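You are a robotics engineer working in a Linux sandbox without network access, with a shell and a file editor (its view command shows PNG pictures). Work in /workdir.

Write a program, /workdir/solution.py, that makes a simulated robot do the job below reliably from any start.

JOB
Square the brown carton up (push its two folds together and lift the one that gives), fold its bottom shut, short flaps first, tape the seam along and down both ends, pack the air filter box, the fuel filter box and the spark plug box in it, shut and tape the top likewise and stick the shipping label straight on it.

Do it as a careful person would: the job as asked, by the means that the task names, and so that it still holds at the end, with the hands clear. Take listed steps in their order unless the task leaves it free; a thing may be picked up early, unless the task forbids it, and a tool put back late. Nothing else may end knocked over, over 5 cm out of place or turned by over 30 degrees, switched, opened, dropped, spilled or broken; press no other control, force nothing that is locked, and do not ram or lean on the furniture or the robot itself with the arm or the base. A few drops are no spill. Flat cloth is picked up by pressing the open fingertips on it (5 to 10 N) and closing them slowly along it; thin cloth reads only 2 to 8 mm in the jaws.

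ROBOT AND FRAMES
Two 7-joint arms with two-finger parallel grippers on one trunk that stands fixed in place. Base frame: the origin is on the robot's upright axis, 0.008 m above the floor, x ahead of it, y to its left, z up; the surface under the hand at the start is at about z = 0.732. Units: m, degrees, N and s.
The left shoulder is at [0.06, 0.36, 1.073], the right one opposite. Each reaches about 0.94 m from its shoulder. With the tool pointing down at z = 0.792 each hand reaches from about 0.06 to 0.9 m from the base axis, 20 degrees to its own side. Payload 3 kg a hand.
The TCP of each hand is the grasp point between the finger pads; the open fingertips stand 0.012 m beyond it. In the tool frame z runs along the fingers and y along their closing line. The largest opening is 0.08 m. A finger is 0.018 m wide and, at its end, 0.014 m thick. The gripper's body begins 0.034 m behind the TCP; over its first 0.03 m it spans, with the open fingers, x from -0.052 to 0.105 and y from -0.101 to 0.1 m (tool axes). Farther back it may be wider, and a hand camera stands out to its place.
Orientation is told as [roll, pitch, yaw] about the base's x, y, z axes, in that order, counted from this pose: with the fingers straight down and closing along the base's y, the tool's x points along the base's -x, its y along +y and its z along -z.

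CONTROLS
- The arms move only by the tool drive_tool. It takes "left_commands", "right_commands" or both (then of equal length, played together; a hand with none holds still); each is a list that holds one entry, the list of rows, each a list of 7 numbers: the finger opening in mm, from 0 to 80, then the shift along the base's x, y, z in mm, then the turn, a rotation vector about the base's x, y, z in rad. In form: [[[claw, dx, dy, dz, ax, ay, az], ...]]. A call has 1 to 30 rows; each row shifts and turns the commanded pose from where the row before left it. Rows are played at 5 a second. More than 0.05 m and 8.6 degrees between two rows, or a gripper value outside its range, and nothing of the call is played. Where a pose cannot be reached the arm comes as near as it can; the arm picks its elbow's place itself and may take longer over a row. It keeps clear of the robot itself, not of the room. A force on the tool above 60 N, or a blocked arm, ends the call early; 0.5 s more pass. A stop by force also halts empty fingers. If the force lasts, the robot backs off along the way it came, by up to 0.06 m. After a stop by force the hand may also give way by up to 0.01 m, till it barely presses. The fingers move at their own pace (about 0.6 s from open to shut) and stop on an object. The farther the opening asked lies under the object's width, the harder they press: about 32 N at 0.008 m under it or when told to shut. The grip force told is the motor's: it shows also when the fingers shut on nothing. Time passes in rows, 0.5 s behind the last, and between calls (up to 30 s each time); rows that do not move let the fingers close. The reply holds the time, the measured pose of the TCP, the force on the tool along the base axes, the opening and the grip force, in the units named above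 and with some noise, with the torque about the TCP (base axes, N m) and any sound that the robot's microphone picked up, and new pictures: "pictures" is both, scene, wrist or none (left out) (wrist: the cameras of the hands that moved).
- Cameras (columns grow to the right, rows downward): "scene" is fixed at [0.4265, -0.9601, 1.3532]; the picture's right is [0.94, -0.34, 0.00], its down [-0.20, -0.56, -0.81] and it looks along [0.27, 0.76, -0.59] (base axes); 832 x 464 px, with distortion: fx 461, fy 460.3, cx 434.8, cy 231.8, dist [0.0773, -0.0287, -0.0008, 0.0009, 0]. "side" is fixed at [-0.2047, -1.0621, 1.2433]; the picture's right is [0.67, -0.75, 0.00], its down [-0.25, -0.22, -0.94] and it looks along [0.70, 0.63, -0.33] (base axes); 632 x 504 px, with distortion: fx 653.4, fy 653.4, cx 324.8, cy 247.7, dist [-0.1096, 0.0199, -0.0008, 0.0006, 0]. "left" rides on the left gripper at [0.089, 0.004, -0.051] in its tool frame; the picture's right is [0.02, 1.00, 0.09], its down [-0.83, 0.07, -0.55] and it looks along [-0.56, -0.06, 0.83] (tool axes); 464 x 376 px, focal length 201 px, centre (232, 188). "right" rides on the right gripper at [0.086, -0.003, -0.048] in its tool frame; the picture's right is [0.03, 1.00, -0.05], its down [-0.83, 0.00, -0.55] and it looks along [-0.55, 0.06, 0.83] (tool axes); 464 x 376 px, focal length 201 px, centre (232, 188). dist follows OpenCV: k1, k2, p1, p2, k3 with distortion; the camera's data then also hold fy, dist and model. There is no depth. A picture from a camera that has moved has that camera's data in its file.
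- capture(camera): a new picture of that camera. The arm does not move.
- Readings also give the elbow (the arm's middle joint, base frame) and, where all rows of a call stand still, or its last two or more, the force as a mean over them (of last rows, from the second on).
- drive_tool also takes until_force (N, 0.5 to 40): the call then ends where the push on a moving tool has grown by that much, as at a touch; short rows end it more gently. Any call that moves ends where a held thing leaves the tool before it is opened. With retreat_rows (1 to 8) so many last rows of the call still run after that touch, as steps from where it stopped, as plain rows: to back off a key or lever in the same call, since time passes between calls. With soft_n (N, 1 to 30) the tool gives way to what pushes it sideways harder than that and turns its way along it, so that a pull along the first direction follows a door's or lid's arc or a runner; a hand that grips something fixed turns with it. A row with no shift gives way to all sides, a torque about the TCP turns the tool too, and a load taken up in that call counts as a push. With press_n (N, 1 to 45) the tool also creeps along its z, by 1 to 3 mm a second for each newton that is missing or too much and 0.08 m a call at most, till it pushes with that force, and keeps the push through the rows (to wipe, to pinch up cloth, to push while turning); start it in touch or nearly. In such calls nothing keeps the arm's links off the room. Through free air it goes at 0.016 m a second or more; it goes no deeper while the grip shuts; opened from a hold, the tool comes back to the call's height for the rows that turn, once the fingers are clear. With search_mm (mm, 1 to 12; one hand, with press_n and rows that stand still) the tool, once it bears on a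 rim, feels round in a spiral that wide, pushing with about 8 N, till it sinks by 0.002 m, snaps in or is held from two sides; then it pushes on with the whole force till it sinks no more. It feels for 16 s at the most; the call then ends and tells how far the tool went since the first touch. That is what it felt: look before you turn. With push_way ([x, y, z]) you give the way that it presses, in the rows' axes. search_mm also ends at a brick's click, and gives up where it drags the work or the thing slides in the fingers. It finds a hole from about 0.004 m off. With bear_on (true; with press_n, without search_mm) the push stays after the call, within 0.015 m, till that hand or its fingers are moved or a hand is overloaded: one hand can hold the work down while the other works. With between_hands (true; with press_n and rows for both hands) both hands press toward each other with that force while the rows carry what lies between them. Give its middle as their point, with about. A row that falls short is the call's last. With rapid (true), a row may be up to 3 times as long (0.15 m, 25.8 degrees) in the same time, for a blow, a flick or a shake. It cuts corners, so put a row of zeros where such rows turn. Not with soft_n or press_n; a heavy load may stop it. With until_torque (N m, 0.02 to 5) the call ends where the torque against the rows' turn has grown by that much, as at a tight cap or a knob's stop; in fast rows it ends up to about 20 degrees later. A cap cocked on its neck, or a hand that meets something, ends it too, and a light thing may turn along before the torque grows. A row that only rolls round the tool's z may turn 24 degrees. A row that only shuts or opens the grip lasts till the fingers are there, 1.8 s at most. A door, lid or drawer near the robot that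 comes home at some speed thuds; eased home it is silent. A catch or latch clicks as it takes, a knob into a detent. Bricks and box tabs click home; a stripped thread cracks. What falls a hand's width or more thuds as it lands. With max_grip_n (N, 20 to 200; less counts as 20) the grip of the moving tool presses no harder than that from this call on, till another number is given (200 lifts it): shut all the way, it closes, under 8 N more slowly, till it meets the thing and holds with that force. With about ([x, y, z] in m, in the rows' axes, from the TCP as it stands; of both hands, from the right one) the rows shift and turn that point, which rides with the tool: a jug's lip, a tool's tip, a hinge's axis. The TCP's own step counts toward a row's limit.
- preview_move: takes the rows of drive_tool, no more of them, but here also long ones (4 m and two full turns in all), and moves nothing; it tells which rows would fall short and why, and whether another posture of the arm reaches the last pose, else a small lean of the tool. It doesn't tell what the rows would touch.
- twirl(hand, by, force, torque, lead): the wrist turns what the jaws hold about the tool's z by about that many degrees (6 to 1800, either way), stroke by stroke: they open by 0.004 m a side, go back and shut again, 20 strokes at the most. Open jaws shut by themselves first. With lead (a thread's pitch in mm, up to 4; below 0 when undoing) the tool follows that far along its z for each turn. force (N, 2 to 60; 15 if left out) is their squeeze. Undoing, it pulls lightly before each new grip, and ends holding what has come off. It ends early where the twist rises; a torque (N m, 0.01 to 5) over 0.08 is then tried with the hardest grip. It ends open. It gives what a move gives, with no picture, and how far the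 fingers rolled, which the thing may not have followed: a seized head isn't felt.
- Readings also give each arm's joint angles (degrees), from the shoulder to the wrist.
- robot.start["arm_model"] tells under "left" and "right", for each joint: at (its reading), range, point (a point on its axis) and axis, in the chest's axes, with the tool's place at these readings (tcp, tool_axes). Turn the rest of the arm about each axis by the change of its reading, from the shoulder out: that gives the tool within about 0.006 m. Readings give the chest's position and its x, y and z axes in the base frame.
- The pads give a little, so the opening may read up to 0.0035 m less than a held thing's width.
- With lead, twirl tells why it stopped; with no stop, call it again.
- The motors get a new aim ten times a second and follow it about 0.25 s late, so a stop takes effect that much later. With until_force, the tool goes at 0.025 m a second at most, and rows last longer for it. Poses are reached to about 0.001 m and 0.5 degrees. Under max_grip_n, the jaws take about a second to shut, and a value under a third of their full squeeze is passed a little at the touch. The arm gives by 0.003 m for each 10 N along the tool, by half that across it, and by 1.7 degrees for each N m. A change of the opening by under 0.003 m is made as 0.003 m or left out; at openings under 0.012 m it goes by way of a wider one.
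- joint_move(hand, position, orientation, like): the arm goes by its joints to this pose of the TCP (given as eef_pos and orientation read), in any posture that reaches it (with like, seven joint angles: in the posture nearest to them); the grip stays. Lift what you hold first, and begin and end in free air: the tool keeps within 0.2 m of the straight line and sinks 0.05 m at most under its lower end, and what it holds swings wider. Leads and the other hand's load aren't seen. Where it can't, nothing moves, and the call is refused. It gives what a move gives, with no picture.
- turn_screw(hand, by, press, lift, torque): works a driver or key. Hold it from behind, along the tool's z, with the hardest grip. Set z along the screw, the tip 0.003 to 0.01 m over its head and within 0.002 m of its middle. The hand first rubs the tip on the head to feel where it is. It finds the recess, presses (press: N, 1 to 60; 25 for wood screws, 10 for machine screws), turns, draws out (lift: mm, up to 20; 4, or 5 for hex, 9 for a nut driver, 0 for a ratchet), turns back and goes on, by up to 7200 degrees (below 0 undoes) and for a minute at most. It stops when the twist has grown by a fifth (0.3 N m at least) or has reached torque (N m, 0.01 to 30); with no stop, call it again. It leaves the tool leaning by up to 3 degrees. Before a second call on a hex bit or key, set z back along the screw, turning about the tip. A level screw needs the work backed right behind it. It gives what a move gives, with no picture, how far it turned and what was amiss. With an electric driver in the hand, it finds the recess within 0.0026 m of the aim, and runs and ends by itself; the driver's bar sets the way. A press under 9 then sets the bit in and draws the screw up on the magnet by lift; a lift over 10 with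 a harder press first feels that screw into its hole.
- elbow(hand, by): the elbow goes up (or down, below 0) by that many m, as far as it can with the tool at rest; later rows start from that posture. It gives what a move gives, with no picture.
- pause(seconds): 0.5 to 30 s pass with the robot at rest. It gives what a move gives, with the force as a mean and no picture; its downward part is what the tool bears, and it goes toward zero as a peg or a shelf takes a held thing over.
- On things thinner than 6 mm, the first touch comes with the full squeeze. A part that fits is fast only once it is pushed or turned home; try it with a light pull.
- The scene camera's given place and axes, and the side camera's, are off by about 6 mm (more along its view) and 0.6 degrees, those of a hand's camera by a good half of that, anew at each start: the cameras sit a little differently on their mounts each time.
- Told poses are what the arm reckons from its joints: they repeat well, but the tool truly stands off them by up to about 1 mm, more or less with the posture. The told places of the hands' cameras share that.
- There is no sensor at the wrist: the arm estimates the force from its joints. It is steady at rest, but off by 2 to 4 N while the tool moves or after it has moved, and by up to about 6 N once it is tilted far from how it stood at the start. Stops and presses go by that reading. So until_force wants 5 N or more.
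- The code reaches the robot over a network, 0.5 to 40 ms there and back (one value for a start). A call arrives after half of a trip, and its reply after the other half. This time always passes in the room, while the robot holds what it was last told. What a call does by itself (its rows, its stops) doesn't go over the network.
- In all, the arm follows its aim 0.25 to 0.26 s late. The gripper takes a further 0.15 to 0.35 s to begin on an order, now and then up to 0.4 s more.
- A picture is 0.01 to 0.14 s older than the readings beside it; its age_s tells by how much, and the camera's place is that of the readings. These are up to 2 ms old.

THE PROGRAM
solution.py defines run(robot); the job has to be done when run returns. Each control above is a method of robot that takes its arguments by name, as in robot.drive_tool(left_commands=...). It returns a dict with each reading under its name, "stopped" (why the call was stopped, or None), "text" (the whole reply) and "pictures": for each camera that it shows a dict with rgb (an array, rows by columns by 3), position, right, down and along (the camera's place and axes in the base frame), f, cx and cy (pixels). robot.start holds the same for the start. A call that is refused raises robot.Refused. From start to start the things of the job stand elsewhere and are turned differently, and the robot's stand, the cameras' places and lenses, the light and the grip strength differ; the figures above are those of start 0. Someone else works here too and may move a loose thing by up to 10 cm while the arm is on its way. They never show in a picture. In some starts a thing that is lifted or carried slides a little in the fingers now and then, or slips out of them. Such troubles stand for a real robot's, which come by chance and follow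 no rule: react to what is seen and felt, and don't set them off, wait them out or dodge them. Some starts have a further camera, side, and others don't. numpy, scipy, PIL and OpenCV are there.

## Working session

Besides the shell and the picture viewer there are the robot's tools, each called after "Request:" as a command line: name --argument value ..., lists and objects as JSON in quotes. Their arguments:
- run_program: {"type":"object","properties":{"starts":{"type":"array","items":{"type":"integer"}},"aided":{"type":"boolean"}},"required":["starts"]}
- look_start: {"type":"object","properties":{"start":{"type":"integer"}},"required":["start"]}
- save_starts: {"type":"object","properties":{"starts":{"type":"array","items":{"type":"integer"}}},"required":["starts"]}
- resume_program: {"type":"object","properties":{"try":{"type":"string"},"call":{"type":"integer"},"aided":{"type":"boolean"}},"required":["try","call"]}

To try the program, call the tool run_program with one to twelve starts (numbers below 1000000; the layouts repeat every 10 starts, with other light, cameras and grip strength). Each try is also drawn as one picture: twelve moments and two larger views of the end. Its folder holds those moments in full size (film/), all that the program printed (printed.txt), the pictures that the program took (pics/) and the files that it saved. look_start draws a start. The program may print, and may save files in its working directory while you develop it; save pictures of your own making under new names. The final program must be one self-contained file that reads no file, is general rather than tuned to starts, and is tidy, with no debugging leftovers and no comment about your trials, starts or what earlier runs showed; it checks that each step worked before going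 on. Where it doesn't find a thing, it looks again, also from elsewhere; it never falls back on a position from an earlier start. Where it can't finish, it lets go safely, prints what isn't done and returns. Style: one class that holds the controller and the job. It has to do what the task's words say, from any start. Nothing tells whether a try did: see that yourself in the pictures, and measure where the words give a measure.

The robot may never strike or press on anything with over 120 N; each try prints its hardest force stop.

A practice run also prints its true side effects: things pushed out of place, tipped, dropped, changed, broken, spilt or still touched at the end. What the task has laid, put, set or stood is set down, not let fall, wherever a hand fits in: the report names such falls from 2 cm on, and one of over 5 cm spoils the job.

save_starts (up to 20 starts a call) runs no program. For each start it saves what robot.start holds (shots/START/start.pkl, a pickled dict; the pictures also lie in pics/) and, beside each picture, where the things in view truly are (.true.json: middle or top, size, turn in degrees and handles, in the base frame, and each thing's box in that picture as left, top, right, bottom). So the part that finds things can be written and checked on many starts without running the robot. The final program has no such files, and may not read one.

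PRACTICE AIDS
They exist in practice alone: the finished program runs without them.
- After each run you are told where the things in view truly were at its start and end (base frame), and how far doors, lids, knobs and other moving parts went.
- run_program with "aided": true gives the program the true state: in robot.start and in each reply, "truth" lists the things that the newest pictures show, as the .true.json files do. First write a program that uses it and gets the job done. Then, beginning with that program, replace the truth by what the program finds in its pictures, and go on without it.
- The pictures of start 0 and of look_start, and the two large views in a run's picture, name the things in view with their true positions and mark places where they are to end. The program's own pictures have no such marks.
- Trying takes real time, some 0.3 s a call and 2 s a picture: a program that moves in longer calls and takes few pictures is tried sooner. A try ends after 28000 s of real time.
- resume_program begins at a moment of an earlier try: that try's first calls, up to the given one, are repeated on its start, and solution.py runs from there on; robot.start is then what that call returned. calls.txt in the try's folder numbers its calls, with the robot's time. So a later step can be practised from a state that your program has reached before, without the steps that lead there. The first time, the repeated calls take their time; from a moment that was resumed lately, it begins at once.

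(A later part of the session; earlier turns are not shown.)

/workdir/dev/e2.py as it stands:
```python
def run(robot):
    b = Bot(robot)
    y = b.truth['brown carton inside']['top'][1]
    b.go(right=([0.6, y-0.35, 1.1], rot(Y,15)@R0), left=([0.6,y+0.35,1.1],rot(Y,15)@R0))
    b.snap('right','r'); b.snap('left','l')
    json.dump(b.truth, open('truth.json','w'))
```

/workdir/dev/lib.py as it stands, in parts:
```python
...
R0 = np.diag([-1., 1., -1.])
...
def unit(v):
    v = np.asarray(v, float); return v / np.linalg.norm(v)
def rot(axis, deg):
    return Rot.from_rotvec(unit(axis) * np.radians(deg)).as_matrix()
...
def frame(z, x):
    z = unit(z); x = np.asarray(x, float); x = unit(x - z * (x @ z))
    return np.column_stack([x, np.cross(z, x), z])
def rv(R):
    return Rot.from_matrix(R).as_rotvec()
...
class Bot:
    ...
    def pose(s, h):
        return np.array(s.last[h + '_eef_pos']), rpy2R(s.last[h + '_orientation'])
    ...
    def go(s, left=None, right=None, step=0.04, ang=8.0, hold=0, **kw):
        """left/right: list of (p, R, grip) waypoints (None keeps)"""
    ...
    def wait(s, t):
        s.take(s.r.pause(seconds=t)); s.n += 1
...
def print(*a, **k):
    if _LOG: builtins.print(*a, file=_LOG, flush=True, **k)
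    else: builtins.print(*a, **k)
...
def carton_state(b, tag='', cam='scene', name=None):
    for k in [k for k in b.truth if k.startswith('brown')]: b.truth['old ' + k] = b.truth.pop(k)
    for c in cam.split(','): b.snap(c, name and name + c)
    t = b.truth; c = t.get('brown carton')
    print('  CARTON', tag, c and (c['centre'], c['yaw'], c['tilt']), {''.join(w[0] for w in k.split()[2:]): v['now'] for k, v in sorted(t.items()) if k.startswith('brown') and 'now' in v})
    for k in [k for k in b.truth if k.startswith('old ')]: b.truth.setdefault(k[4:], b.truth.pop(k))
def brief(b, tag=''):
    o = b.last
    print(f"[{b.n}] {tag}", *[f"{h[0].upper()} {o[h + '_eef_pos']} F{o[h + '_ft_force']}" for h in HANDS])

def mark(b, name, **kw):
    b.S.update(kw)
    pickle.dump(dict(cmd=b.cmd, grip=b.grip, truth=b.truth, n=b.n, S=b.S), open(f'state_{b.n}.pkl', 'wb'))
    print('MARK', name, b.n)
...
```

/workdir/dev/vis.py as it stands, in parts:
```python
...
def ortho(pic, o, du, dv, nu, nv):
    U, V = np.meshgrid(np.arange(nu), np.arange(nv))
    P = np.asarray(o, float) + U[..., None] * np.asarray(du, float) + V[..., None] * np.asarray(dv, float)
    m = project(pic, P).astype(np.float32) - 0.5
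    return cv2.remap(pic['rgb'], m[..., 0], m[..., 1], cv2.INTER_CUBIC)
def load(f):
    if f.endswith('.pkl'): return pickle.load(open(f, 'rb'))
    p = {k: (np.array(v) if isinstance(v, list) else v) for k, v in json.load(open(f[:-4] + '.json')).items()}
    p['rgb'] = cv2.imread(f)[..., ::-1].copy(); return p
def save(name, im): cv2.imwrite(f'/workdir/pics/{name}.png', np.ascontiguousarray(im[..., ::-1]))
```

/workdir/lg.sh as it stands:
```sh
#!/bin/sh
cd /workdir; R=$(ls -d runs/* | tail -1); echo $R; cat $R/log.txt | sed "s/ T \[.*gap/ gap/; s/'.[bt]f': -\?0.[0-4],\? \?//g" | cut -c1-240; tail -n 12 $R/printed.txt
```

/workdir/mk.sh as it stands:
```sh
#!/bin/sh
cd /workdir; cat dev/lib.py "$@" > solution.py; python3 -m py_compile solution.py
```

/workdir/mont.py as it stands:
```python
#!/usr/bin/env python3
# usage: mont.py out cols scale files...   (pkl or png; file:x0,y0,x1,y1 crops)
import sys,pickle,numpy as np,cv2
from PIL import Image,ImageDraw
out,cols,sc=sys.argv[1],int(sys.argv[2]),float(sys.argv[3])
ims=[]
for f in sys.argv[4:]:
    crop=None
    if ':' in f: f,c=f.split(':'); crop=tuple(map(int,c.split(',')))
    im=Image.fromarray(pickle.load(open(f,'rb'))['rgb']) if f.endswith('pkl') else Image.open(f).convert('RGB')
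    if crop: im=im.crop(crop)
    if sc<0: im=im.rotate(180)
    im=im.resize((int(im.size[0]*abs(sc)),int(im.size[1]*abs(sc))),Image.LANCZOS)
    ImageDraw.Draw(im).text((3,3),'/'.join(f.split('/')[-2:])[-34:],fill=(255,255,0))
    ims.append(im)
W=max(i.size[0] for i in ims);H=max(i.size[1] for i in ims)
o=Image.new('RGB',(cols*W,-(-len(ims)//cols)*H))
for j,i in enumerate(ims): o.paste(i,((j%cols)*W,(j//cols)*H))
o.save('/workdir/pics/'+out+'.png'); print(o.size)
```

```bash
cd /workdir && cat >> dev/lib.py <<'EOF'
def rodr(a, t):
    K = np.array([[0, -a[2], a[1]], [a[2], 0, -a[0]], [-a[1], a[0], 0]])
    return np.eye(3) + np.sin(t) * K + (1 - np.cos(t)) * K @ K
class Arm:
    def __init__(s, start, h):
        m = start['arm_model'][h]; c = np.array(start['chest position'])
        s.at = np.radians(m['at']); s.lo, s.hi = np.radians(m['range']).T
        s.pt = np.array(m['point']) + c; s.ax = np.array([unit(a) for a in m['axis']])
        s.tcp = np.array(m['tcp']) + c; s.Rt = np.array(m['tool_axes']).T
    def fk(s, q):
        R = np.eye(3); t = np.zeros(3); P = []; A = []
        for i in range(7):
            P.append(R @ s.pt[i] + t); A.append(R @ s.ax[i])
            Ri = rodr(s.ax[i], q[i] - s.at[i]); t = t + R @ (s.pt[i] - Ri @ s.pt[i]); R = R @ Ri
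        return R @ s.tcp + t, R @ s.Rt, np.array(P), np.array(A)
    def ik(s, p, R, q, n=60, pull=0.3):
        q = np.array(q, float); mid = (s.lo + s.hi) / 2; half = (s.hi - s.lo) / 2
        for i in range(n):
            pp, RR, P, A = s.fk(q)
            e = np.r_[p - pp, 0.25 * rv(R @ RR.T)]
            J = np.vstack([np.cross(A, pp - P).T, 0.25 * A.T])
            Ji = J.T @ np.linalg.inv(J @ J.T + 1e-4 * np.eye(6))
            g = -((q - mid) / half) ** 5 * (pull if i < n - 8 else 0)
            d = Ji @ e + g - Ji @ (J @ g)
            q = np.clip(q + d * min(1, 0.3 / (np.abs(d).max() + 1e-9)), s.lo, s.hi)
        pp, RR, P, A = s.fk(q)
        return q, np.linalg.norm(np.r_[p - pp, 0.25 * rv(R @ RR.T)]), np.degrees(np.minimum(q - s.lo, s.hi - q).min())
EOF
cat > dev/t1.py <<'EOF'
import sys; sys.path.insert(0,'/workdir/dev')
from lib import *
s=pickle.load(open('/workdir/shots/16/start.pkl','rb'))
A=Arm(s,'right')
def gun(roller, travel, psi):
    t=unit(travel); hd=np.cos(np.radians(psi))*t+np.sin(np.radians(psi))*Z
    a=-hd; n=-np.sin(np.radians(psi))*t+np.cos(np.radians(psi))*Z; zg=np.cross(a,n)
    G=np.column_stack([a,n,zg])
    return roller-G@[0.235,-0.03,0], G@R0
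for C in ([0.66,-0.15,0.85],[0.6,-0.3,0.85],[0.7,0.0,0.85]):
  for yaw in (90,120,150,180,210):
    t=rot(Z,yaw)@X; q=A.at
    print(C,yaw)
    for s_,dz,psi in ((-0.125,-0.05,95),(-0.11,0.012,90),(0,0.012,60),(0.11,0.012,40),(0.125,-0.05,40)):
        p,R=gun(np.array(C)+t*s_+Z*dz,t,psi)
        q,e,m=A.ik(p,R,q,100)
        print('    ',p,np.degrees(q).round(),round(e,4),round(m))
EOF
python3 dev/t1.py
```

```text
[0.66, -0.15, 0.85] 90
     [ 0.66   -0.3254  1.0315] [  14.    4.  -10.  141. -164.   55.    2.] 0.0507 0
     [ 0.66  -0.29   1.097] [  18.   -3.  -10.  138. -164.   45.   -9.] 0.0193 0
     [ 0.66   -0.0585  1.0805] [  45.   11.  -13.  124. -136.   52.  -58.] 0.0 28
     [0.66   0.1207 1.036 ] [  79.   39.  -40.   98. -108.   44.  -82.] 0.0 56
     [0.66   0.1357 0.974 ] [  84.   52.  -47.   94. -101.   40.  -77.] 0.0 47
[0.66, -0.15, 0.85] 120
     [ 0.7477 -0.3019  1.0315] [-37.  23.  38. 119. 137.  48.  21.] 0.0 27
     [ 0.73   -0.2712  1.097 ] [-51.  16.  56. 121. 140.  42.  17.] 0.0 24
     [ 0.6142 -0.0707  1.0805] [-32.   3.  59. 135. 164.  46. -30.] 0.0542 0
     [0.5246 0.0845 1.036 ] [ -38.   99.   86.  135.  164.   67. -146.] 0.048 0
     [0.5171 0.0975 0.974 ] [ -35.   95.   79.  133.  164.   70. -135.] 0.0159 0
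[0.66, -0.15, 0.85] 150
     [ 0.8119 -0.2377  1.0315] [-30.  41.  36.  95.  93.  54.  48.] 0.0 58
     [ 0.7812 -0.22    1.097 ] [-45.  38.  56. 102.  89.  45.  45.] 0.0 61
     [ 0.5807 -0.1042  1.0805] [-72.  38.  94. 136. 119.  33. -18.] 0.0 38
     [ 0.4255 -0.0146  1.036 ] [-70.  40. 101. 154. 150.  42. -69.] 0.0 14
     [ 0.4125 -0.0071  0.974 ] [-57.  49.  83. 154. 147.  47. -81.] 0.0 17
[0.66, -0.15, 0.85] 180
     [ 0.8354 -0.15    1.0315] [-7. 60. 15. 56. 78. 84. 70.] 0.0 39
     [ 0.8   -0.15   1.097] [-13.  47.  20.  72.  78.  82.  64.] 0.0 52
     [ 0.5685 -0.15    1.0805] [-27.  10.  28. 129.  88.  86.  13.] 0.0 45
     [ 0.3893 -0.15    1.036 ] [-23. -13.  23. 161.  92.  94. -19.] 0.0 13
     [ 0.3743 -0.15    0.974 ] [-23.  -1.  24. 161.  91.  90. -30.] 0.0 13
[0.66, -0.15, 0.85] 210
     [ 0.8119 -0.0623  1.0315] [ -6.  90.  75.  21.  11. 103.  90.] 0.0598 9
     [ 0.7812 -0.08    1.097 ] [ -7.  86.  76.  21.  13. 105.  90.] 0.0302 13
     [ 0.5807 -0.1958  1.0805] [-69. -99. 164.   6. 164. -33. -99.] 1.0794 0
     [ 0.4255 -0.2854  1.036 ] [-164.  -62.  164.    6.  164.  -33. -209.] 0.93 0
     [ 0.4125 -0.2929  0.974 ] [-164.  -67.  164.    6.  164.  -33. -209.] 0.9262 0
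[0.6, -0.3, 0.85] 90
     [ 0.6    -0.4754  1.0315] [ -24.   -4.    8.  154. -164.   61.   15.] 0.1736 0
     [ 0.6   -0.44   1.097] [ -21.  -14.   10.  151. -164.   49.   12.] 0.1431 0
     [ 0.6    -0.2085  1.0805] [ -18.  -10.   39.  146. -153.   49.  -42.] 0.0 11
     [ 0.6    -0.0293  1.036 ] [  22.   12.   20.  132. -134.   65.  -79.] 0.0 30
     [ 0.6    -0.0143  0.974 ] [  60.   21.  -18.  128. -130.   64.  -69.] 0.0 34
[0.6, -0.3, 0.85] 120
     [ 0.6877 -0.4519  1.0315] [-32.  14.  13. 129. 122.  65.  34.] 0.0 42
     [ 0.67   -0.4212  1.097 ] [-34.   2.  18. 133. 124.  61.  35.] 0.0 40
     [ 0.5542 -0.2207  1.0805] [  1. -16.   9. 155. 155.  53. -11.] 0.0 9
     [ 0.4646 -0.0655  1.036 ] [ 63. -14. -26. 161. 164.  59. -61.] 0.1231 0
     [ 0.4571 -0.0525  0.974 ] [ 77.  -2. -36. 162. 164.  71. -55.] 0.1456 0
[0.6, -0.3, 0.85] 150
     [ 0.7519 -0.3877  1.0315] [-32.  31.  17. 104.  92.  75.  49.] 0.0 68
     [ 0.7212 -0.37    1.097 ] [-44.  21.  30. 112.  92.  72.  48.] 0.0 62
     [ 0.5207 -0.2542  1.0805] [-29. -14.  20. 154. 109.  81.   8.] 0.0 20
     [ 0.3655 -0.1646  1.036 ] [ 63. -57. -60. 174. 120.  30. -48.] 0.0133 0
     [ 0.3525 -0.1571  0.974 ] [ 77. -63. -87. 174. 118.  29. -69.] 0.0 0
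[0.6, -0.3, 0.85] 180
     [ 0.7754 -0.3     1.0315] [-19.  49.   9.  75.  78.  97.  62.] 0.0 50
     [ 0.74  -0.3    1.097] [-23.  37.  13.  86.  77.  97.  58.] 0.0 61
     [ 0.5085 -0.3     1.0805] [-32.   4.  11. 135.  74. 103.  10.] 0.0 39
     [ 0.3293 -0.3     1.036 ] [-44. -14.  11. 163.  62. 109. -24.] 0.0 11
     [ 0.3143 -0.3     0.974 ] [-45.  -3.  13. 163.  59. 101. -34.] 0.0 11
[0.6, -0.3, 0.85] 210
     [ 0.7519 -0.2123  1.0315] [-15.  85.  53.  21.  32. 118.  86.] 0.0057 14
     [ 0.7212 -0.23    1.097 ] [ -6.  93.  26.   6.  68. 129.  96.] 0.1039 0
     [ 0.5207 -0.3458  1.0805] [164.  38. 135.   6. 156. 113. 119.] 1.1177 0
     [ 0.3655 -0.4354  1.036 ] [164.  41.  28.   6.  27. 126. 119.] 1.1214 0
     [ 0.3525 -0.4429  0.974 ] [164.  98. 104.   6. 122. 177. 119.] 1.0263 0
[0.7, 0.0, 0.85] 90
     [ 0.7    -0.1754  1.0315] [  40.   14.  -20.  127. -154.   52.   -7.] 0.0 10
     [ 0.7   -0.14   1.097] [  50.   10.  -28.  123. -147.   45.  -20.] 0.0 17
     [0.7    0.0915 1.0805] [  81.   40.  -50.   95. -108.   35.  -62.] 0.0 56
     [0.7    0.2707 1.036 ] [  66.   65.  -30.   51.  -83.   45. -111.] 0.0 34
     [0.7    0.2857 0.974 ] [  61.   76.  -24.   38.  -84.   49. -113.] 0.0 23
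[0.7, 0.0, 0.85] 120
     [ 0.7877 -0.1519  1.0315] [-28.  36.  46. 104. 153.  37.   1.] 0.0 11
     [ 0.77   -0.1212  1.097 ] [-13.  23.  33. 106. 158.  35.   6.] 0.0 6
     [0.6542 0.0793 1.0805] [ -33.   96.   93.  114.  164.   50. -126.] 0.0737 0
     [0.5646 0.2345 1.036 ] [ -10.   99.   92.  106.  164.   65. -146.] 0.0619 0
     [0.5571 0.2475 0.974 ] [  -8.   99.   85.  103.  164.   66. -138.] 0.0324 0
[0.7, 0.0, 0.85] 150
     [ 0.8519 -0.0877  1.0315] [-17.  54.  44.  78.  91.  38.  48.] 0.0 45
     [ 0.8212 -0.07    1.097 ] [-25.  50.  58.  86.  89.  29.  43.] 0.0 49
     [0.6207 0.0458 1.0805] [-31.  32.  68. 116. 136.  34. -23.] 0.0 28
     [0.4655 0.1354 1.036 ] [-23.  28.  71. 131. 163.  46. -65.] 0.0 1
     [0.4525 0.1429 0.974 ] [-24.  53.  72. 130. 160.  47. -87.] 0.0 4
[0.7, 0.0, 0.85] 180
     [ 0.8754 -0.      1.0315] [ 0. 89. 72. 22. 18. 68. 89.] 0.0245 10
     [ 0.84  -0.     1.097] [10. 85. 32.  7. 59. 76. 89.] 0.0 1
     [0.6085 0.     1.0805] [164.  99.  88.   6. 102. 139. 119.] 1.2921 0
     [0.4293 0.     1.036 ] [164.  94. 117.   6. 120. 151. 119.] 1.0237 0
     [0.4143 0.     0.974 ] [ -4. -99. 157.   6. 156.  18. 119.] 1.4297 0
[0.7, 0.0, 0.85] 210
     [0.8519 0.0877 1.0315] [ 4. 90. 77. 21.  8. 91. 91.] 0.1197 9
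     [0.8212 0.07   1.097 ] [ 3. 87. 83. 21.  6. 92. 91.] 0.0865 12
     [ 0.6207 -0.0458  1.0805] [-21. -99. 164.   6. 164. -33. -51.] 1.3339 0
     [ 0.4655 -0.1354  1.036 ] [-164.  -51.  164.   17.  164.  -33. -209.] 0.9267 0
     [ 0.4525 -0.1429  0.974 ] [-164.   -5.  164.   54.  164.  -33. -202.] 1.0105 0
```

```bash
cd /workdir && cat > dev/e7.py <<'EOF'
def run(robot):
    b = Bot(robot)
    c = b.truth['brown carton']; zt = c['foot_top_z'][0]; yaw = c['yaw']
    O = np.array(c['centre']); O[2] = 0; u = rot(Z, yaw) @ X; w = np.cross(Z, u)
    def edge(side, be, uu, h):
        be = np.radians(be); R = frame(-np.cos(be) * Z - side * np.sin(be) * u, side * u)
        return O + u * uu + Z * (h + z0[side]) - R @ [-0.0087, 0, 0.0117], R, 50
    z0 = {-1: zt, 1: zt}
    b.go(left=edge(-1, 0, -0.125, 0.08), right=edge(1, 0, 0.275, 0.08))
    b.go(left=edge(-1, 0, -0.125, 0.008), right=edge(1, 0, 0.275, 0.008))
    for h, sd in (('left', -1), ('right', 1)):
        b.go(**{h: (b.cmd[h][0] - 0.02 * Z, None)}, until_force=6, step=0.003); b.go(**{h: (b.cmd[h][0] - 0.001 * Z, None)}, hold=1)
        z0[sd] = b.pose(h)[0][2] - 0.0117
    bl, hl, br, hr = 9, 0.0035, 15, 0.007
    b.go(left=edge(-1, bl, -0.116, hl + 0.001), right=edge(1, br, 0.266, hr), hold=1)
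    b.go(left=edge(-1, bl, -0.107, hl), right=edge(1, br, 0.257, hr), step=0.004, hold=1)
    b.go(left=edge(-1, bl, -0.102, hl), right=edge(1, br, 0.252, hr + 0.006), step=0.004, hold=1)
    def R_(th, sq, dn, be):
        t = np.radians(th); return edge(1, be, 0.11 + 0.15 * np.cos(t) - sq, 0.0032 + 0.15 * np.sin(t) - dn)
    b.go(left=[edge(-1, bl, -0.104, hl)], right=[R_(t, 0.007, 0.002, 15) for t in (6, 9, 12, 16, 20)], step=0.01)
    brief(b, '20'); carton_state(b, '20')
    b.go(left=[edge(-1, 15, -0.107, hl)], right=[R_(t, 0.004, 0.002 + (t - 20) / 30 * 0.006, 15 - (t - 20) / 2) for t in (25, 30, 35, 40, 45, 50)], step=0.02)
    brief(b, '50'); carton_state(b, '50', name='a')
    b.go(left=[edge(-1, 15, -0.107 - max(0, t - 66) * 0.0011, hl) for t in range(55, 91, 5)], right=[R_(t, 0.003, 0.012, 0) for t in range(55, 91, 5)], step=0.02, hold=2)
    brief(b, '90'); carton_state(b, '90', name='b')
    mark(b, 'sq90', O=O, u=u, z0=z0)
    b.wait(5); brief(b, '90')
    b.go(right=[R_(t, -0.003, 0.012, 0) for t in range(85, 20, -5)], step=0.02, hold=2)
    brief(b, 'rel'); carton_state(b, 'rel', name='c')
    b.wait(20); carton_state(b, 'rel')
EOF
./mk.sh dev/e7.py
```

```text
(no output)
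```

Request:
run_program --starts '[16]' --aided true

```text
start 16: the program ran to its end; ended at 49 s after 20 calls; force stops 0; side effects: none; picture: runs/012_start16/film.png
truly, at the start (base frame, m): brown carton middle [0.703, -0.138, 0.747], turned -86.0 degrees; air filter box middle [0.68, 0.252, 0.765], turned 167.0 degrees; brown carton inside top [0.658, -0.141, 0.824], turned -86.0 degrees; fuel filter box middle [0.796, 0.106, 0.765], turned 158.0 degrees; spark plug box middle [0.667, 0.14, 0.759], turned 64.0 degrees; shipping label middle [0.857, 0.215, 0.821], turned -112.0 degrees; brown carton back bottom flap middle [0.625, -0.294, 0.756], turned to 0.0 degrees (shut 90.0, open 0.0); brown carton right bottom flap middle [0.632, -0.328, 0.75], turned to -0.0 degrees (shut 90.0, open 0.0); brown carton back wall middle [0.714, -0.287, 0.756], turned to 178.0 degrees (shut 90.0, open 0.0); brown carton right wall middle [0.716, -0.322, 0.75], turned to 2.0 degrees (shut 90.0, open 0.0); brown carton front bottom flap middle [0.614, -0.144, 0.747], turned to 0.0 degrees (shut 90.0, open 0.0); brown carton left bottom flap middle [0.616, -0.109, 0.754], turned to 0.0 degrees (shut 90.0, open 0.0); brown carton back top flap middle [0.802, -0.281, 0.756], turned to 0.0 degrees (shut 90.0, open 0.0); brown carton left wall middle [0.7, -0.103, 0.754], turned to 2.0 degrees (shut 90.0, open 0.0); brown carton right top flap middle [0.801, -0.316, 0.75], turned to -0.0 degrees (shut 90.0, open 0.0); label feeder middle [0.881, 0.205, 0.783], turned -112.0 degrees
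truly, at the end (base frame, m): brown carton middle [0.701, -0.117, 0.747], turned -86.0 degrees; air filter box middle [0.68, 0.252, 0.765], turned 167.0 degrees; brown carton inside top [0.657, -0.12, 0.824], turned -86.0 degrees; fuel filter box middle [0.796, 0.106, 0.765], turned 158.0 degrees; spark plug box middle [0.667, 0.14, 0.759], turned 64.0 degrees; shipping label middle [0.857, 0.215, 0.821], turned -112.0 degrees; brown carton left wall middle [0.698, -0.064, 0.799], turned to 39.6 degrees (shut 90.0, open 0.0); brown carton right wall middle [0.713, -0.286, 0.796], turned to 39.6 degrees (shut 90.0, open 0.0); brown carton left bottom flap middle [0.613, -0.07, 0.799], turned to 0.0 degrees (shut 90.0, open 0.0); brown carton left top flap middle [0.782, -0.058, 0.799], turned to 0.0 degrees (shut 90.0, open 0.0); brown carton right bottom flap middle [0.628, -0.291, 0.796], turned to -0.0 degrees (shut 90.0, open 0.0); brown carton right top flap middle [0.798, -0.28, 0.796], turned to -0.0 degrees (shut 90.0, open 0.0); brown carton front bottom flap middle [0.613, -0.123, 0.747], turned to 0.0 degrees (shut 90.0, open 0.0); brown carton front top flap middle [0.79, -0.111, 0.747], turned to 0.0 degrees (shut 90.0, open 0.0); brown carton back wall middle [0.709, -0.232, 0.847], turned to 140.4 degrees (shut 90.0, open 0.0); brown carton back bottom flap middle [0.621, -0.238, 0.847], turned to 0.0 degrees (shut 90.0, open 0.0)
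truly, parts that move: brown carton back bottom flap turns from 90 (shut) to 0 (open) degrees: 0 at the start, 0 to 0 on the way, 0 at the end; brown carton right bottom flap turns from 90 (shut) to 0 (open) degrees: -0 at the start, -0 to -0 on the way, -0 at the end; brown carton back wall turns from 90 (shut) to 0 (open) degrees: 178 at the start, 90.5 to 178 on the way, 140.4 at the end; brown carton right wall turns from 90 (shut) to 0 (open) degrees: 2 at the start, 2 to 89.5 on the way, 39.6 at the end; brown carton front bottom flap turns from 90 (shut) to 0 (open) degrees: 0 at the start, 0 to 0 on the way, 0 at the end; brown carton left bottom flap turns from 90 (shut) to 0 (open) degrees: 0 at the start, 0 to 0 on the way, 0 at the end; brown carton back top flap turns from 90 (shut) to 0 (open) degrees: 0 at the start, 0 to 0 on the way, 0 at the end; brown carton left wall turns from 90 (shut) to 0 (open) degrees: 2 at the start, 2 to 89.6 on the way, 39.6 at the end
```

```bash
cd /workdir && ./lg.sh; R=$(ls -d runs/* | tail -1); python3 mont.py m 2 0.9 $R/ascene.pkl $R/bscene.pkl $R/cscene.pkl
```

```text
runs/012_start16
   STOP stopped in row 5 (left hand): the force on the tool changed by as much as was asked; the c
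   STOP stopped in row 5 (right hand): the force on the tool changed by as much as was asked; the 
[10] 20 L [0.6958, -0.0183, 0.7611] F[-0.2, 14.8, 0.8] R [0.7216, -0.3998, 0.8091] F[0.2, -11.5, 0.5]
  CARTON 20 ([0.704, -0.138, 0.747], -86.0, 0) {'bw': 160.2, 'lw': 19.8, 'rw': 19.8}
[12] 50 L [0.6953, -0.0156, 0.7599] F[3.6, 10.8, -0.6] R [0.719, -0.3548, 0.8739] F[-2.3, -11.7, 8.2]
  CARTON 50 ([0.704, -0.138, 0.748], -86.0, 0) {'bw': 130.9, 'lw': 49.1, 'rw': 49.1}
[14] 90 L [0.6937, 0.0114, 0.763] F[-3.3, 11.0, 4.3] R [0.7126, -0.2569, 0.9107] F[-3.5, -8.8, 20.9]
  CARTON 90 ([0.704, -0.137, 0.747], -86.0, 0) {'bw': 90.7, 'lw': 89.4, 'rw': 89.4}
MARK sq90 15
[16] 90 L [0.694, 0.0114, 0.763] F[-2.3, 10.7, 4.0] R [0.713, -0.2567, 0.9108] F[-2.2, -8.3, 20.8]
[17] rel L [0.6922, 0.0061, 0.7601] F[0.5, 1.9, -0.3] R [0.7206, -0.3949, 0.8124] F[-0.4, 0.2, -1.5]
  CARTON rel ([0.701, -0.117, 0.747], -86.0, 0) {'bw': 140.4, 'lw': 39.6, 'rw': 39.6}
  CARTON rel ([0.701, -0.117, 0.747], -86.0, 0) {'bw': 140.4, 'lw': 39.6, 'rw': 39.6}
(1496, 834)
```

View /workdir/pics/m.png

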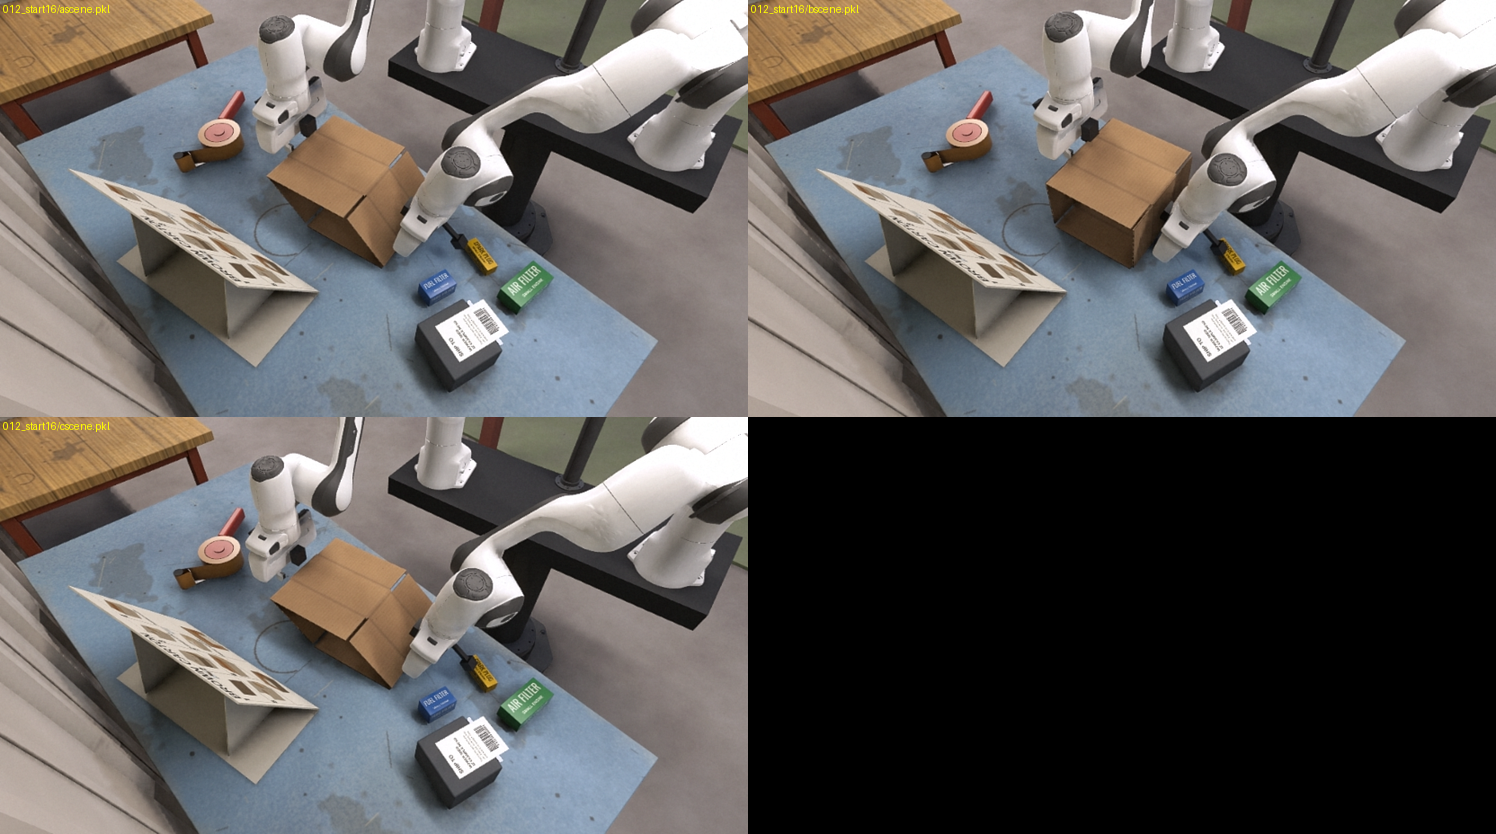

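```bash
cd /workdir && cat > dev/e8.py <<'EOF'
def square(b, shift=0.07, over=176):
    c = b.truth['brown carton']; zt = c['foot_top_z'][0]; yaw = c['yaw']
    O = np.array(c['centre']); O[2] = 0; u = rot(Z, yaw) @ X; w = np.cross(Z, u)
    def edge(side, be, uu, h):
        be = np.radians(be); R = frame(-np.cos(be) * Z - side * np.sin(be) * u, side * u)
        return O + u * uu + Z * (h + z0[side]) - R @ [-0.0087, 0, 0.0117], R, 50
    z0 = {-1: zt, 1: zt}
    b.go(left=edge(-1, 0, -0.125, 0.08), right=edge(1, 0, 0.275, 0.08))
    b.go(left=edge(-1, 0, -0.125, 0.008), right=edge(1, 0, 0.275, 0.008))
    for h, sd in (('left', -1), ('right', 1)):
        b.go(**{h: (b.cmd[h][0] - 0.02 * Z, None)}, until_force=6, step=0.003); b.go(**{h: (b.cmd[h][0] - 0.001 * Z, None)}, hold=1)
        z0[sd] = b.pose(h)[0][2] - 0.0117
    bl, hl, br, hr = 9, 0.0035, 15, 0.007
    b.go(left=edge(-1, bl, -0.116, hl + 0.001), right=edge(1, br, 0.266, hr), hold=1)
    b.go(left=edge(-1, bl, -0.107, hl), right=edge(1, br, 0.257, hr), step=0.004, hold=1)
    b.go(left=edge(-1, bl, -0.102, hl), right=edge(1, br, 0.252, hr + 0.006), step=0.004, hold=1)
    def sh(th): return shift * (1 - np.cos(np.radians(min(th, 90))))
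    def R_(th, sq, dn, be):
        t = np.radians(th); return edge(1, be, sh(th) + 0.11 + 0.15 * np.cos(t) - sq, 0.0032 + 0.15 * np.sin(t) - dn)
    T = (6, 9, 12, 16, 20)
    b.go(left=[edge(-1, bl, -0.104 + sh(t), hl) for t in T], right=[R_(t, 0.007, 0.002, 15) for t in T], step=0.01)
    T = (25, 30, 35, 40, 45, 50)
    b.go(left=[edge(-1, 15, -0.107 + sh(t), hl) for t in T], right=[R_(t, 0.004, 0.002 + (t - 20) / 30 * 0.004, 15 - (t - 20) / 2) for t in T], step=0.02)
    T = range(55, 91, 5)
    b.go(left=[edge(-1, 15, -0.107 + sh(t) - max(0, t - 66) * 0.0011, hl) for t in T], right=[R_(t, 0.002, 0.007, 0) for t in T], step=0.02, hold=2)
    brief(b, '90'); carton_state(b, '90')
    b.go(left=[edge(-1, 15, -0.145 + shift, 0.02), edge(-1, 0, -0.19 + shift, 0.2), edge(-1, 0, -0.35, 0.25)])
    brief(b, '90'); carton_state(b, '90')
    mark(b, 'sq90', O=O, u=u, z0=z0)
    for T in (range(95, 121, 5), range(125, 151, 5), list(range(155, over, 5)) + [over]):
        b.go(right=[R_(t, 0, 0.006 * np.sin(np.radians(t)) - 0.003 * (t > 120), 0) for t in T], step=0.02, hold=2)
        brief(b, T[-1]); carton_state(b, T[-1], name='a')
    b.go(right=[R_(t, 0, -0.003, 0) for t in range(170, 104, -5)], step=0.02)
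    b.go(right=(b.cmd['right'][0] + 0.06 * Z, None), step=0.01)
    brief(b, 'rel'); carton_state(b, 'rel', name='c')
    mark(b, 'squared')
def run(robot):
    b = Bot(robot)
    square(b)
    b.wait(20); carton_state(b, 'rel')
EOF
./mk.sh dev/e8.py
```

```text
(no output)
```

Request:
run_program --starts '[16]' --aided true

```text
start 16: the program ran to its end; ended at 51 s after 26 calls; force stops 2, the hardest at 83 N; side effects: none; picture: runs/013_start16/film.png
truly, at the start (base frame, m): brown carton middle [0.703, -0.138, 0.747], turned -86.0 degrees; air filter box middle [0.68, 0.252, 0.765], turned 167.0 degrees; brown carton inside top [0.658, -0.141, 0.824], turned -86.0 degrees; fuel filter box middle [0.796, 0.106, 0.765], turned 158.0 degrees; spark plug box middle [0.667, 0.14, 0.759], turned 64.0 degrees; shipping label middle [0.857, 0.215, 0.821], turned -112.0 degrees; brown carton back bottom flap middle [0.625, -0.294, 0.756], turned to 0.0 degrees (shut 90.0, open 0.0); brown carton right bottom flap middle [0.632, -0.328, 0.75], turned to -0.0 degrees (shut 90.0, open 0.0); brown carton back wall middle [0.714, -0.287, 0.756], turned to 178.0 degrees (shut 90.0, open 0.0); brown carton right wall middle [0.716, -0.322, 0.75], turned to 2.0 degrees (shut 90.0, open 0.0); brown carton front bottom flap middle [0.614, -0.144, 0.747], turned to 0.0 degrees (shut 90.0, open 0.0); brown carton left bottom flap middle [0.616, -0.109, 0.754], turned to 0.0 degrees (shut 90.0, open 0.0); brown carton back top flap middle [0.802, -0.281, 0.756], turned to 0.0 degrees (shut 90.0, open 0.0); brown carton left wall middle [0.7, -0.103, 0.754], turned to 2.0 degrees (shut 90.0, open 0.0); brown carton right top flap middle [0.801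, -0.316, 0.75], turned to -0.0 degrees (shut 90.0, open 0.0); label feeder middle [0.881, 0.205, 0.783], turned -112.0 degrees
truly, at the end (base frame, m): brown carton middle [0.712, -0.122, 0.747], turned -86.0 degrees; air filter box middle [0.68, 0.252, 0.765], turned 167.0 degrees; brown carton inside top [0.668, -0.125, 0.824], turned -86.0 degrees; fuel filter box middle [0.796, 0.106, 0.765], turned 158.0 degrees; spark plug box middle [0.667, 0.14, 0.759], turned 64.0 degrees; shipping label middle [0.857, 0.215, 0.821], turned -112.0 degrees; brown carton back wall middle [0.713, -0.136, 0.9], turned to 95.5 degrees (shut 90.0, open 0.0); brown carton back top flap middle [0.802, -0.13, 0.9], turned to 0.0 degrees (shut 90.0, open 0.0); brown carton back bottom flap middle [0.625, -0.142, 0.9], turned to 0.0 degrees (shut 90.0, open 0.0); brown carton right wall middle [0.72, -0.24, 0.824], turned to 84.5 degrees (shut 90.0, open 0.0); brown carton right top flap middle [0.805, -0.235, 0.824], turned to -0.0 degrees (shut 90.0, open 0.0); brown carton right bottom flap middle [0.636, -0.246, 0.824], turned to -0.0 degrees (shut 90.0, open 0.0); brown carton left wall middle [0.705, -0.017, 0.824], turned to 84.5 degrees (shut 90.0, open 0.0); brown carton front top flap middle [0.801, -0.116, 0.748], turned to 0.7 degrees (shut 90.0, open 0.0); brown carton front bottom flap middle [0.624, -0.128, 0.747], turned to 0.1 degrees (shut 90.0, open 0.0); brown carton left top flap middle [0.79, -0.011, 0.824], turned to 0.0 degrees (shut 90.0, open 0.0)
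truly, parts that move: brown carton back bottom flap turns from 90 (shut) to 0 (open) degrees: 0 at the start, 0 to 0 on the way, 0 at the end; brown carton right bottom flap turns from 90 (shut) to 0 (open) degrees: -0 at the start, -0 to -0 on the way, -0 at the end; brown carton back wall turns from 90 (shut) to 0 (open) degrees: 178 at the start, 45 to 178 on the way, 95.5 at the end; brown carton right wall turns from 90 (shut) to 0 (open) degrees: 2 at the start, 2 to 135 on the way, 84.5 at the end; brown carton front bottom flap turns from 90 (shut) to 0 (open) degrees: 0 at the start, 0 to 0.1 on the way, 0.1 at the end; brown carton left bottom flap turns from 90 (shut) to 0 (open) degrees: 0 at the start, 0 to 0 on the way, 0 at the end; brown carton back top flap turns from 90 (shut) to 0 (open) degrees: 0 at the start, 0 to 0 on the way, 0 at the end; brown carton left wall turns from 90 (shut) to 0 (open) degrees: 2 at the start, 2 to 135 on the way, 84.5 at the end
```

```bash
cd /workdir && ./lg.sh; R=$(ls -d runs/* | tail -1); python3 mont.py m 2 0.8 $R/ascene.pkl $R/cscene.pkl
```

```text
runs/013_start16
   STOP stopped in row 5 (left hand): the force on the tool changed by as much as was asked; the c
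   STOP stopped in row 5 (right hand): the force on the tool changed by as much as was asked; the 
[12] 90 L [0.6998, -0.0581, 0.7629] F[-0.7, 13.0, 4.9] R [0.7172, -0.3282, 0.9107] F[-0.1, -9.0, 11.4]
  CARTON 90 ([0.709, -0.204, 0.747], -86.0, 0) {'bw': 92.2, 'lw': 87.8, 'rw': 87.8}
[14] 90 L [0.6768, 0.2183, 1.0079] F[0.6, 0.9, -0.7] R [0.7172, -0.3243, 0.9106] F[-0.4, -2.7, 12.0]
  CARTON 90 ([0.708, -0.204, 0.747], -86.0, 0) {'bw': 90.6, 'lw': 89.4, 'rw': 89.4}
MARK sq90 15
[16] 120 L [0.6769, 0.2184, 1.008] F[0.6, 0.9, -0.3] R [0.7119, -0.2489, 0.8924] F[0.3, 2.5, 11.4]
  CARTON 120 ([0.709, -0.205, 0.747], -86.0, 0) {'bw': 60.4, 'lw': 119.6, 'rw': 119.6}
[18] 150 L [0.6766, 0.218, 1.0093] F[0.4, 0.6, -0.6] R [0.714, -0.2022, 0.868] F[-0.7, -15.1, 56.5]
  CARTON 150 ([0.713, -0.19, 0.747], -86.0, 0) {'bw': 45.0, 'lw': 135.0, 'rw': 135.0}
   STOP stopped in row 2 (right hand): the force on the tool passed its limit at 83 N (the reading
[20] 176 L [0.678, 0.219, 1.0096] F[0.2, 1.5, 0.2] R [0.7158, -0.1988, 0.8708] F[0.7, 2.2, 6.7]
  CARTON 176 ([0.715, -0.184, 0.747], -86.0, 0) {'bw': 46.2, 'ftf': 0.7, 'lw': 133.8, 'rw': 133.8}
   STOP stopped in row 4 (right hand): the force on the tool passed its limit at 80 N (the reading
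[23] rel L [0.6782, 0.2178, 1.0087] F[1.4, 1.0, -0.1] R [0.7182, -0.1977, 0.927] F[-0.4, -1.0, -1.2]
  CARTON rel ([0.712, -0.122, 0.747], -86.0, 0) {'bw': 94.1, 'ftf': 0.7, 'lw': 85.9, 'rw': 85.9}
MARK squared 24
  CARTON rel ([0.712, -0.122, 0.747], -86.0, 0) {'bw': 95.5, 'ftf': 0.7, 'lw': 84.5, 'rw': 84.5}
(1330, 371)
```

View /workdir/pics/m.png

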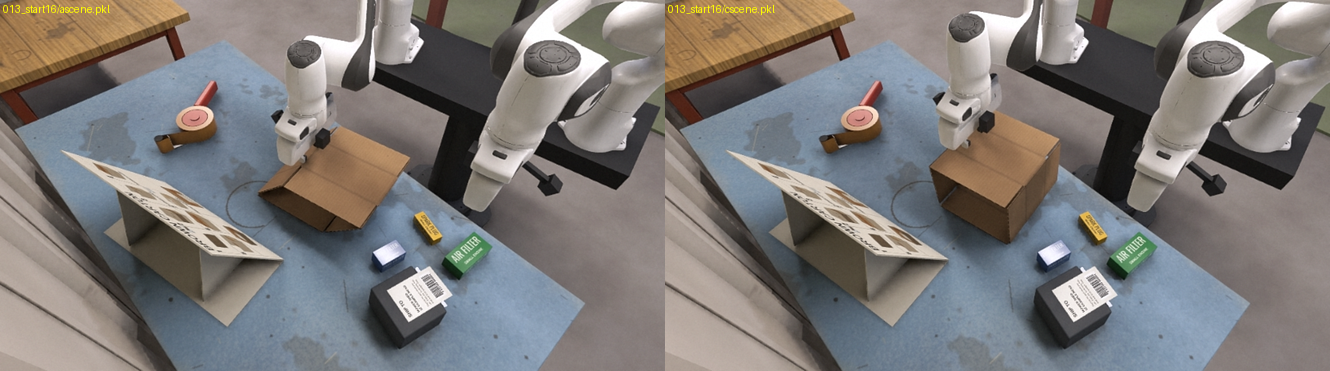

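```bash
cd /workdir
cat > dev/map.py <<'EOF'
import sys; sys.path.insert(0,'/workdir/dev')
from vis import *
T=[]
for i in range(10):
    d=f'/workdir/runs/003_start{i}/'
    t=json.load(open(d+'truth.json'))
    if isinstance(t,list): t={a['name']:a for a in t}
    zt=t['brown carton']['foot_top_z'][0]
    s=0.0035; nu,nv=int(1.75/s),int(0.9/s)
    a=ortho(load(d+'l.pkl'),[1.25,0.75,zt],[0,-s,0],[-s,0,0],nu,nv); b=ortho(load(d+'r.pkl'),[1.25,0.75,zt],[0,-s,0],[-s,0,0],nu,nv)
    k=int((0.75+0.05)/s); a[:,k:]=b[:,k:]
    a=a.copy()
    px=lambda x,y:(int((0.75-y)/s),int((1.25-x)/s))
    for y in (0.36,-0.36): cv2.circle(a,px(0.06,y),int(0.8/s),(255,255,0),1)
    for x in (0.4,0.6,0.8,1.0,1.2):
        for y in np.arange(-0.8,0.7,0.2): cv2.circle(a,px(x,y),2,(255,0,0) if abs(y)<0.01 else (255,255,255),-1)
    cv2.putText(a,str(i),(5,20),0,0.7,(255,255,0),2)
    T.append(a)
T+= [0*a,0*a]
save('map',np.vstack([np.hstack(T[i:i+3]) for i in range(0,12,3)]))
EOF
python3 dev/map.py
```

```text
(no output)
```

View /workdir/pics/map.png

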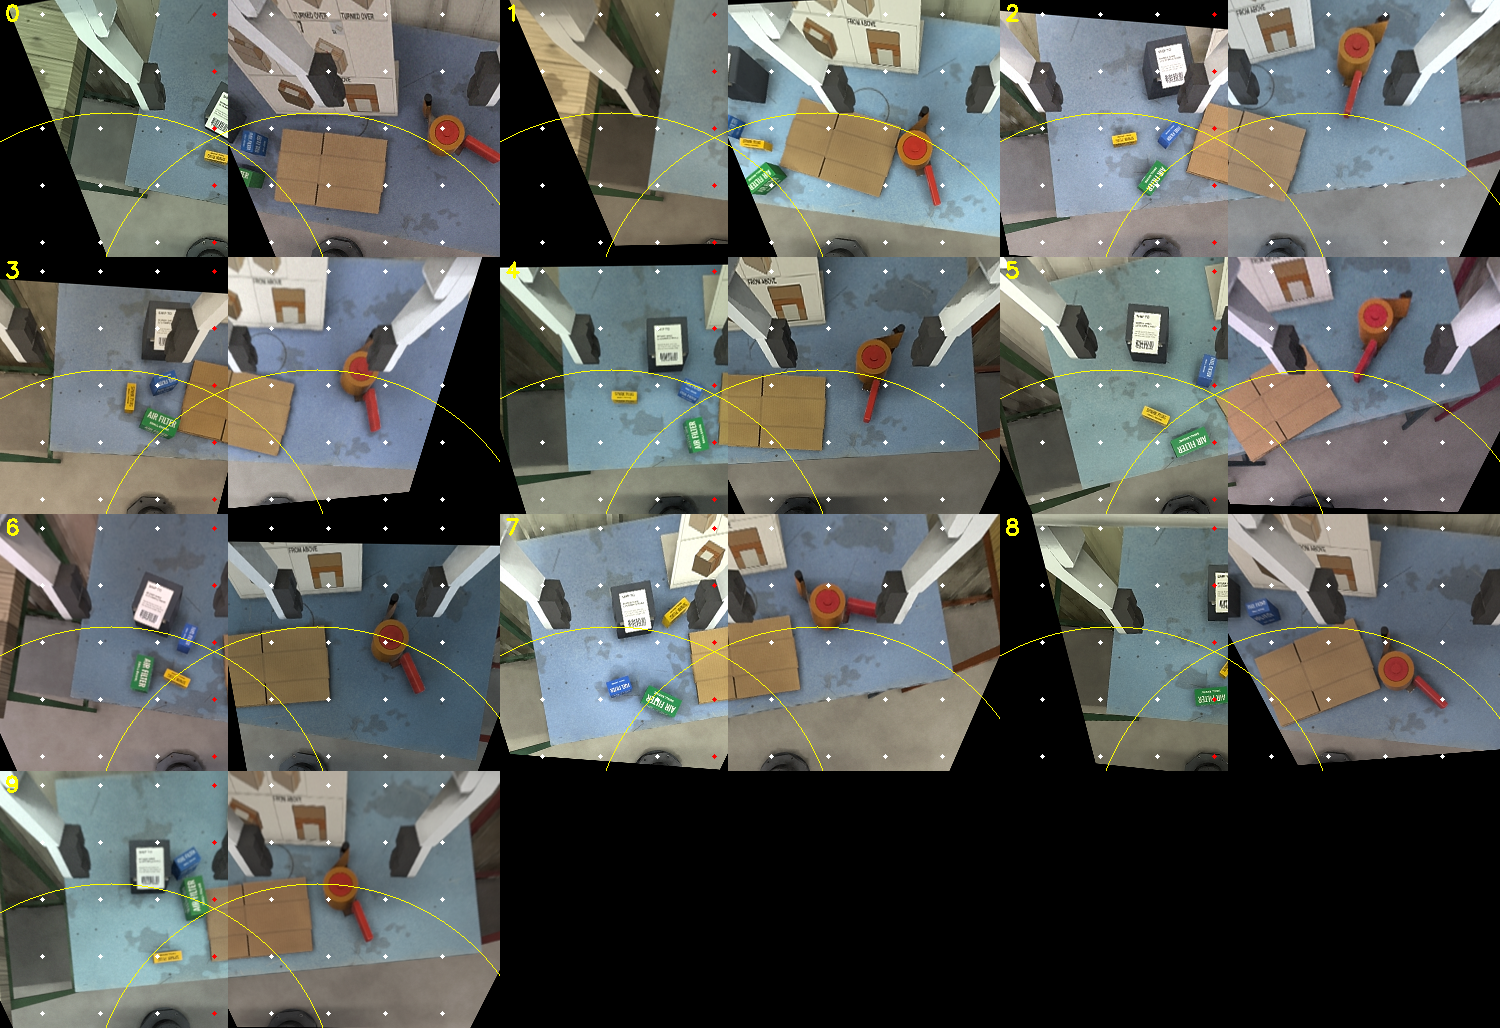

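```bash
cd /workdir && python3 -c "
import pickle
s=pickle.load(open('runs/013_start16/state_24.pkl','rb'))
for k in ('brown carton','brown carton inside','brown carton back wall','brown carton left wall','brown carton right wall','brown carton right bottom flap','brown carton back bottom flap','brown carton front bottom flap'): print(s['truth'][k])
"
```

```text
{'name': 'brown carton', 'centre': [0.712, -0.122, 0.747], 'size': [0.22, 0.101, 0.004], 'yaw': -86.0, 'tilt': 0, 'foot_top_z': [0.746, 0.749]}
{'name': 'brown carton inside', 'top': [0.668, -0.125, 0.824], 'size': [0.208, 0.138], 'yaw': -86.0}
{'name': 'brown carton back wall', 'centre': [0.713, -0.132, 0.901], 'moves': 'turns', 'axis': [-1.0, -0.07, 0.0], 'pivot': [0.72, -0.242, 0.899], 'now': 94.1, 'shut_open': [90.0, 0.0]}
{'name': 'brown carton left wall', 'centre': [0.705, -0.015, 0.824], 'moves': 'turns', 'axis': [-1.0, -0.07, 0.0], 'pivot': [0.705, -0.022, 0.899], 'now': 85.9, 'shut_open': [90.0, 0.0]}
{'name': 'brown carton right wall', 'centre': [0.72, -0.239, 0.824], 'moves': 'turns', 'axis': [-1.0, -0.07, 0.0], 'pivot': [0.72, -0.232, 0.749], 'now': 85.9, 'shut_open': [90.0, 0.0]}
{'name': 'brown carton right bottom flap', 'centre': [0.636, -0.244, 0.824], 'handles': [[0.606, -0.245, 0.8]], 'moves': 'turns', 'axis': [0.0, 0.07, -1.0], 'pivot': [0.674, -0.242, 0.824], 'now': -0.0, 'shut_open': [90.0, 0.0]}
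{'name': 'brown carton back bottom flap', 'centre': [0.624, -0.138, 0.901], 'handles': [[0.597, -0.176, 0.901]], 'moves': 'turns', 'axis': [0.07, -1.0, 0.0], 'pivot': [0.662, -0.136, 0.901], 'now': 0.0, 'shut_open': [90.0, 0.0]}
{'name': 'brown carton front bottom flap', 'centre': [0.624, -0.128, 0.747], 'handles': [[0.591, -0.094, 0.747]], 'moves': 'turns', 'axis': [-0.07, 1.0, 0.0], 'pivot': [0.662, -0.125, 0.747], 'now': 0.1, 'shut_open': [90.0, 0.0]}
```

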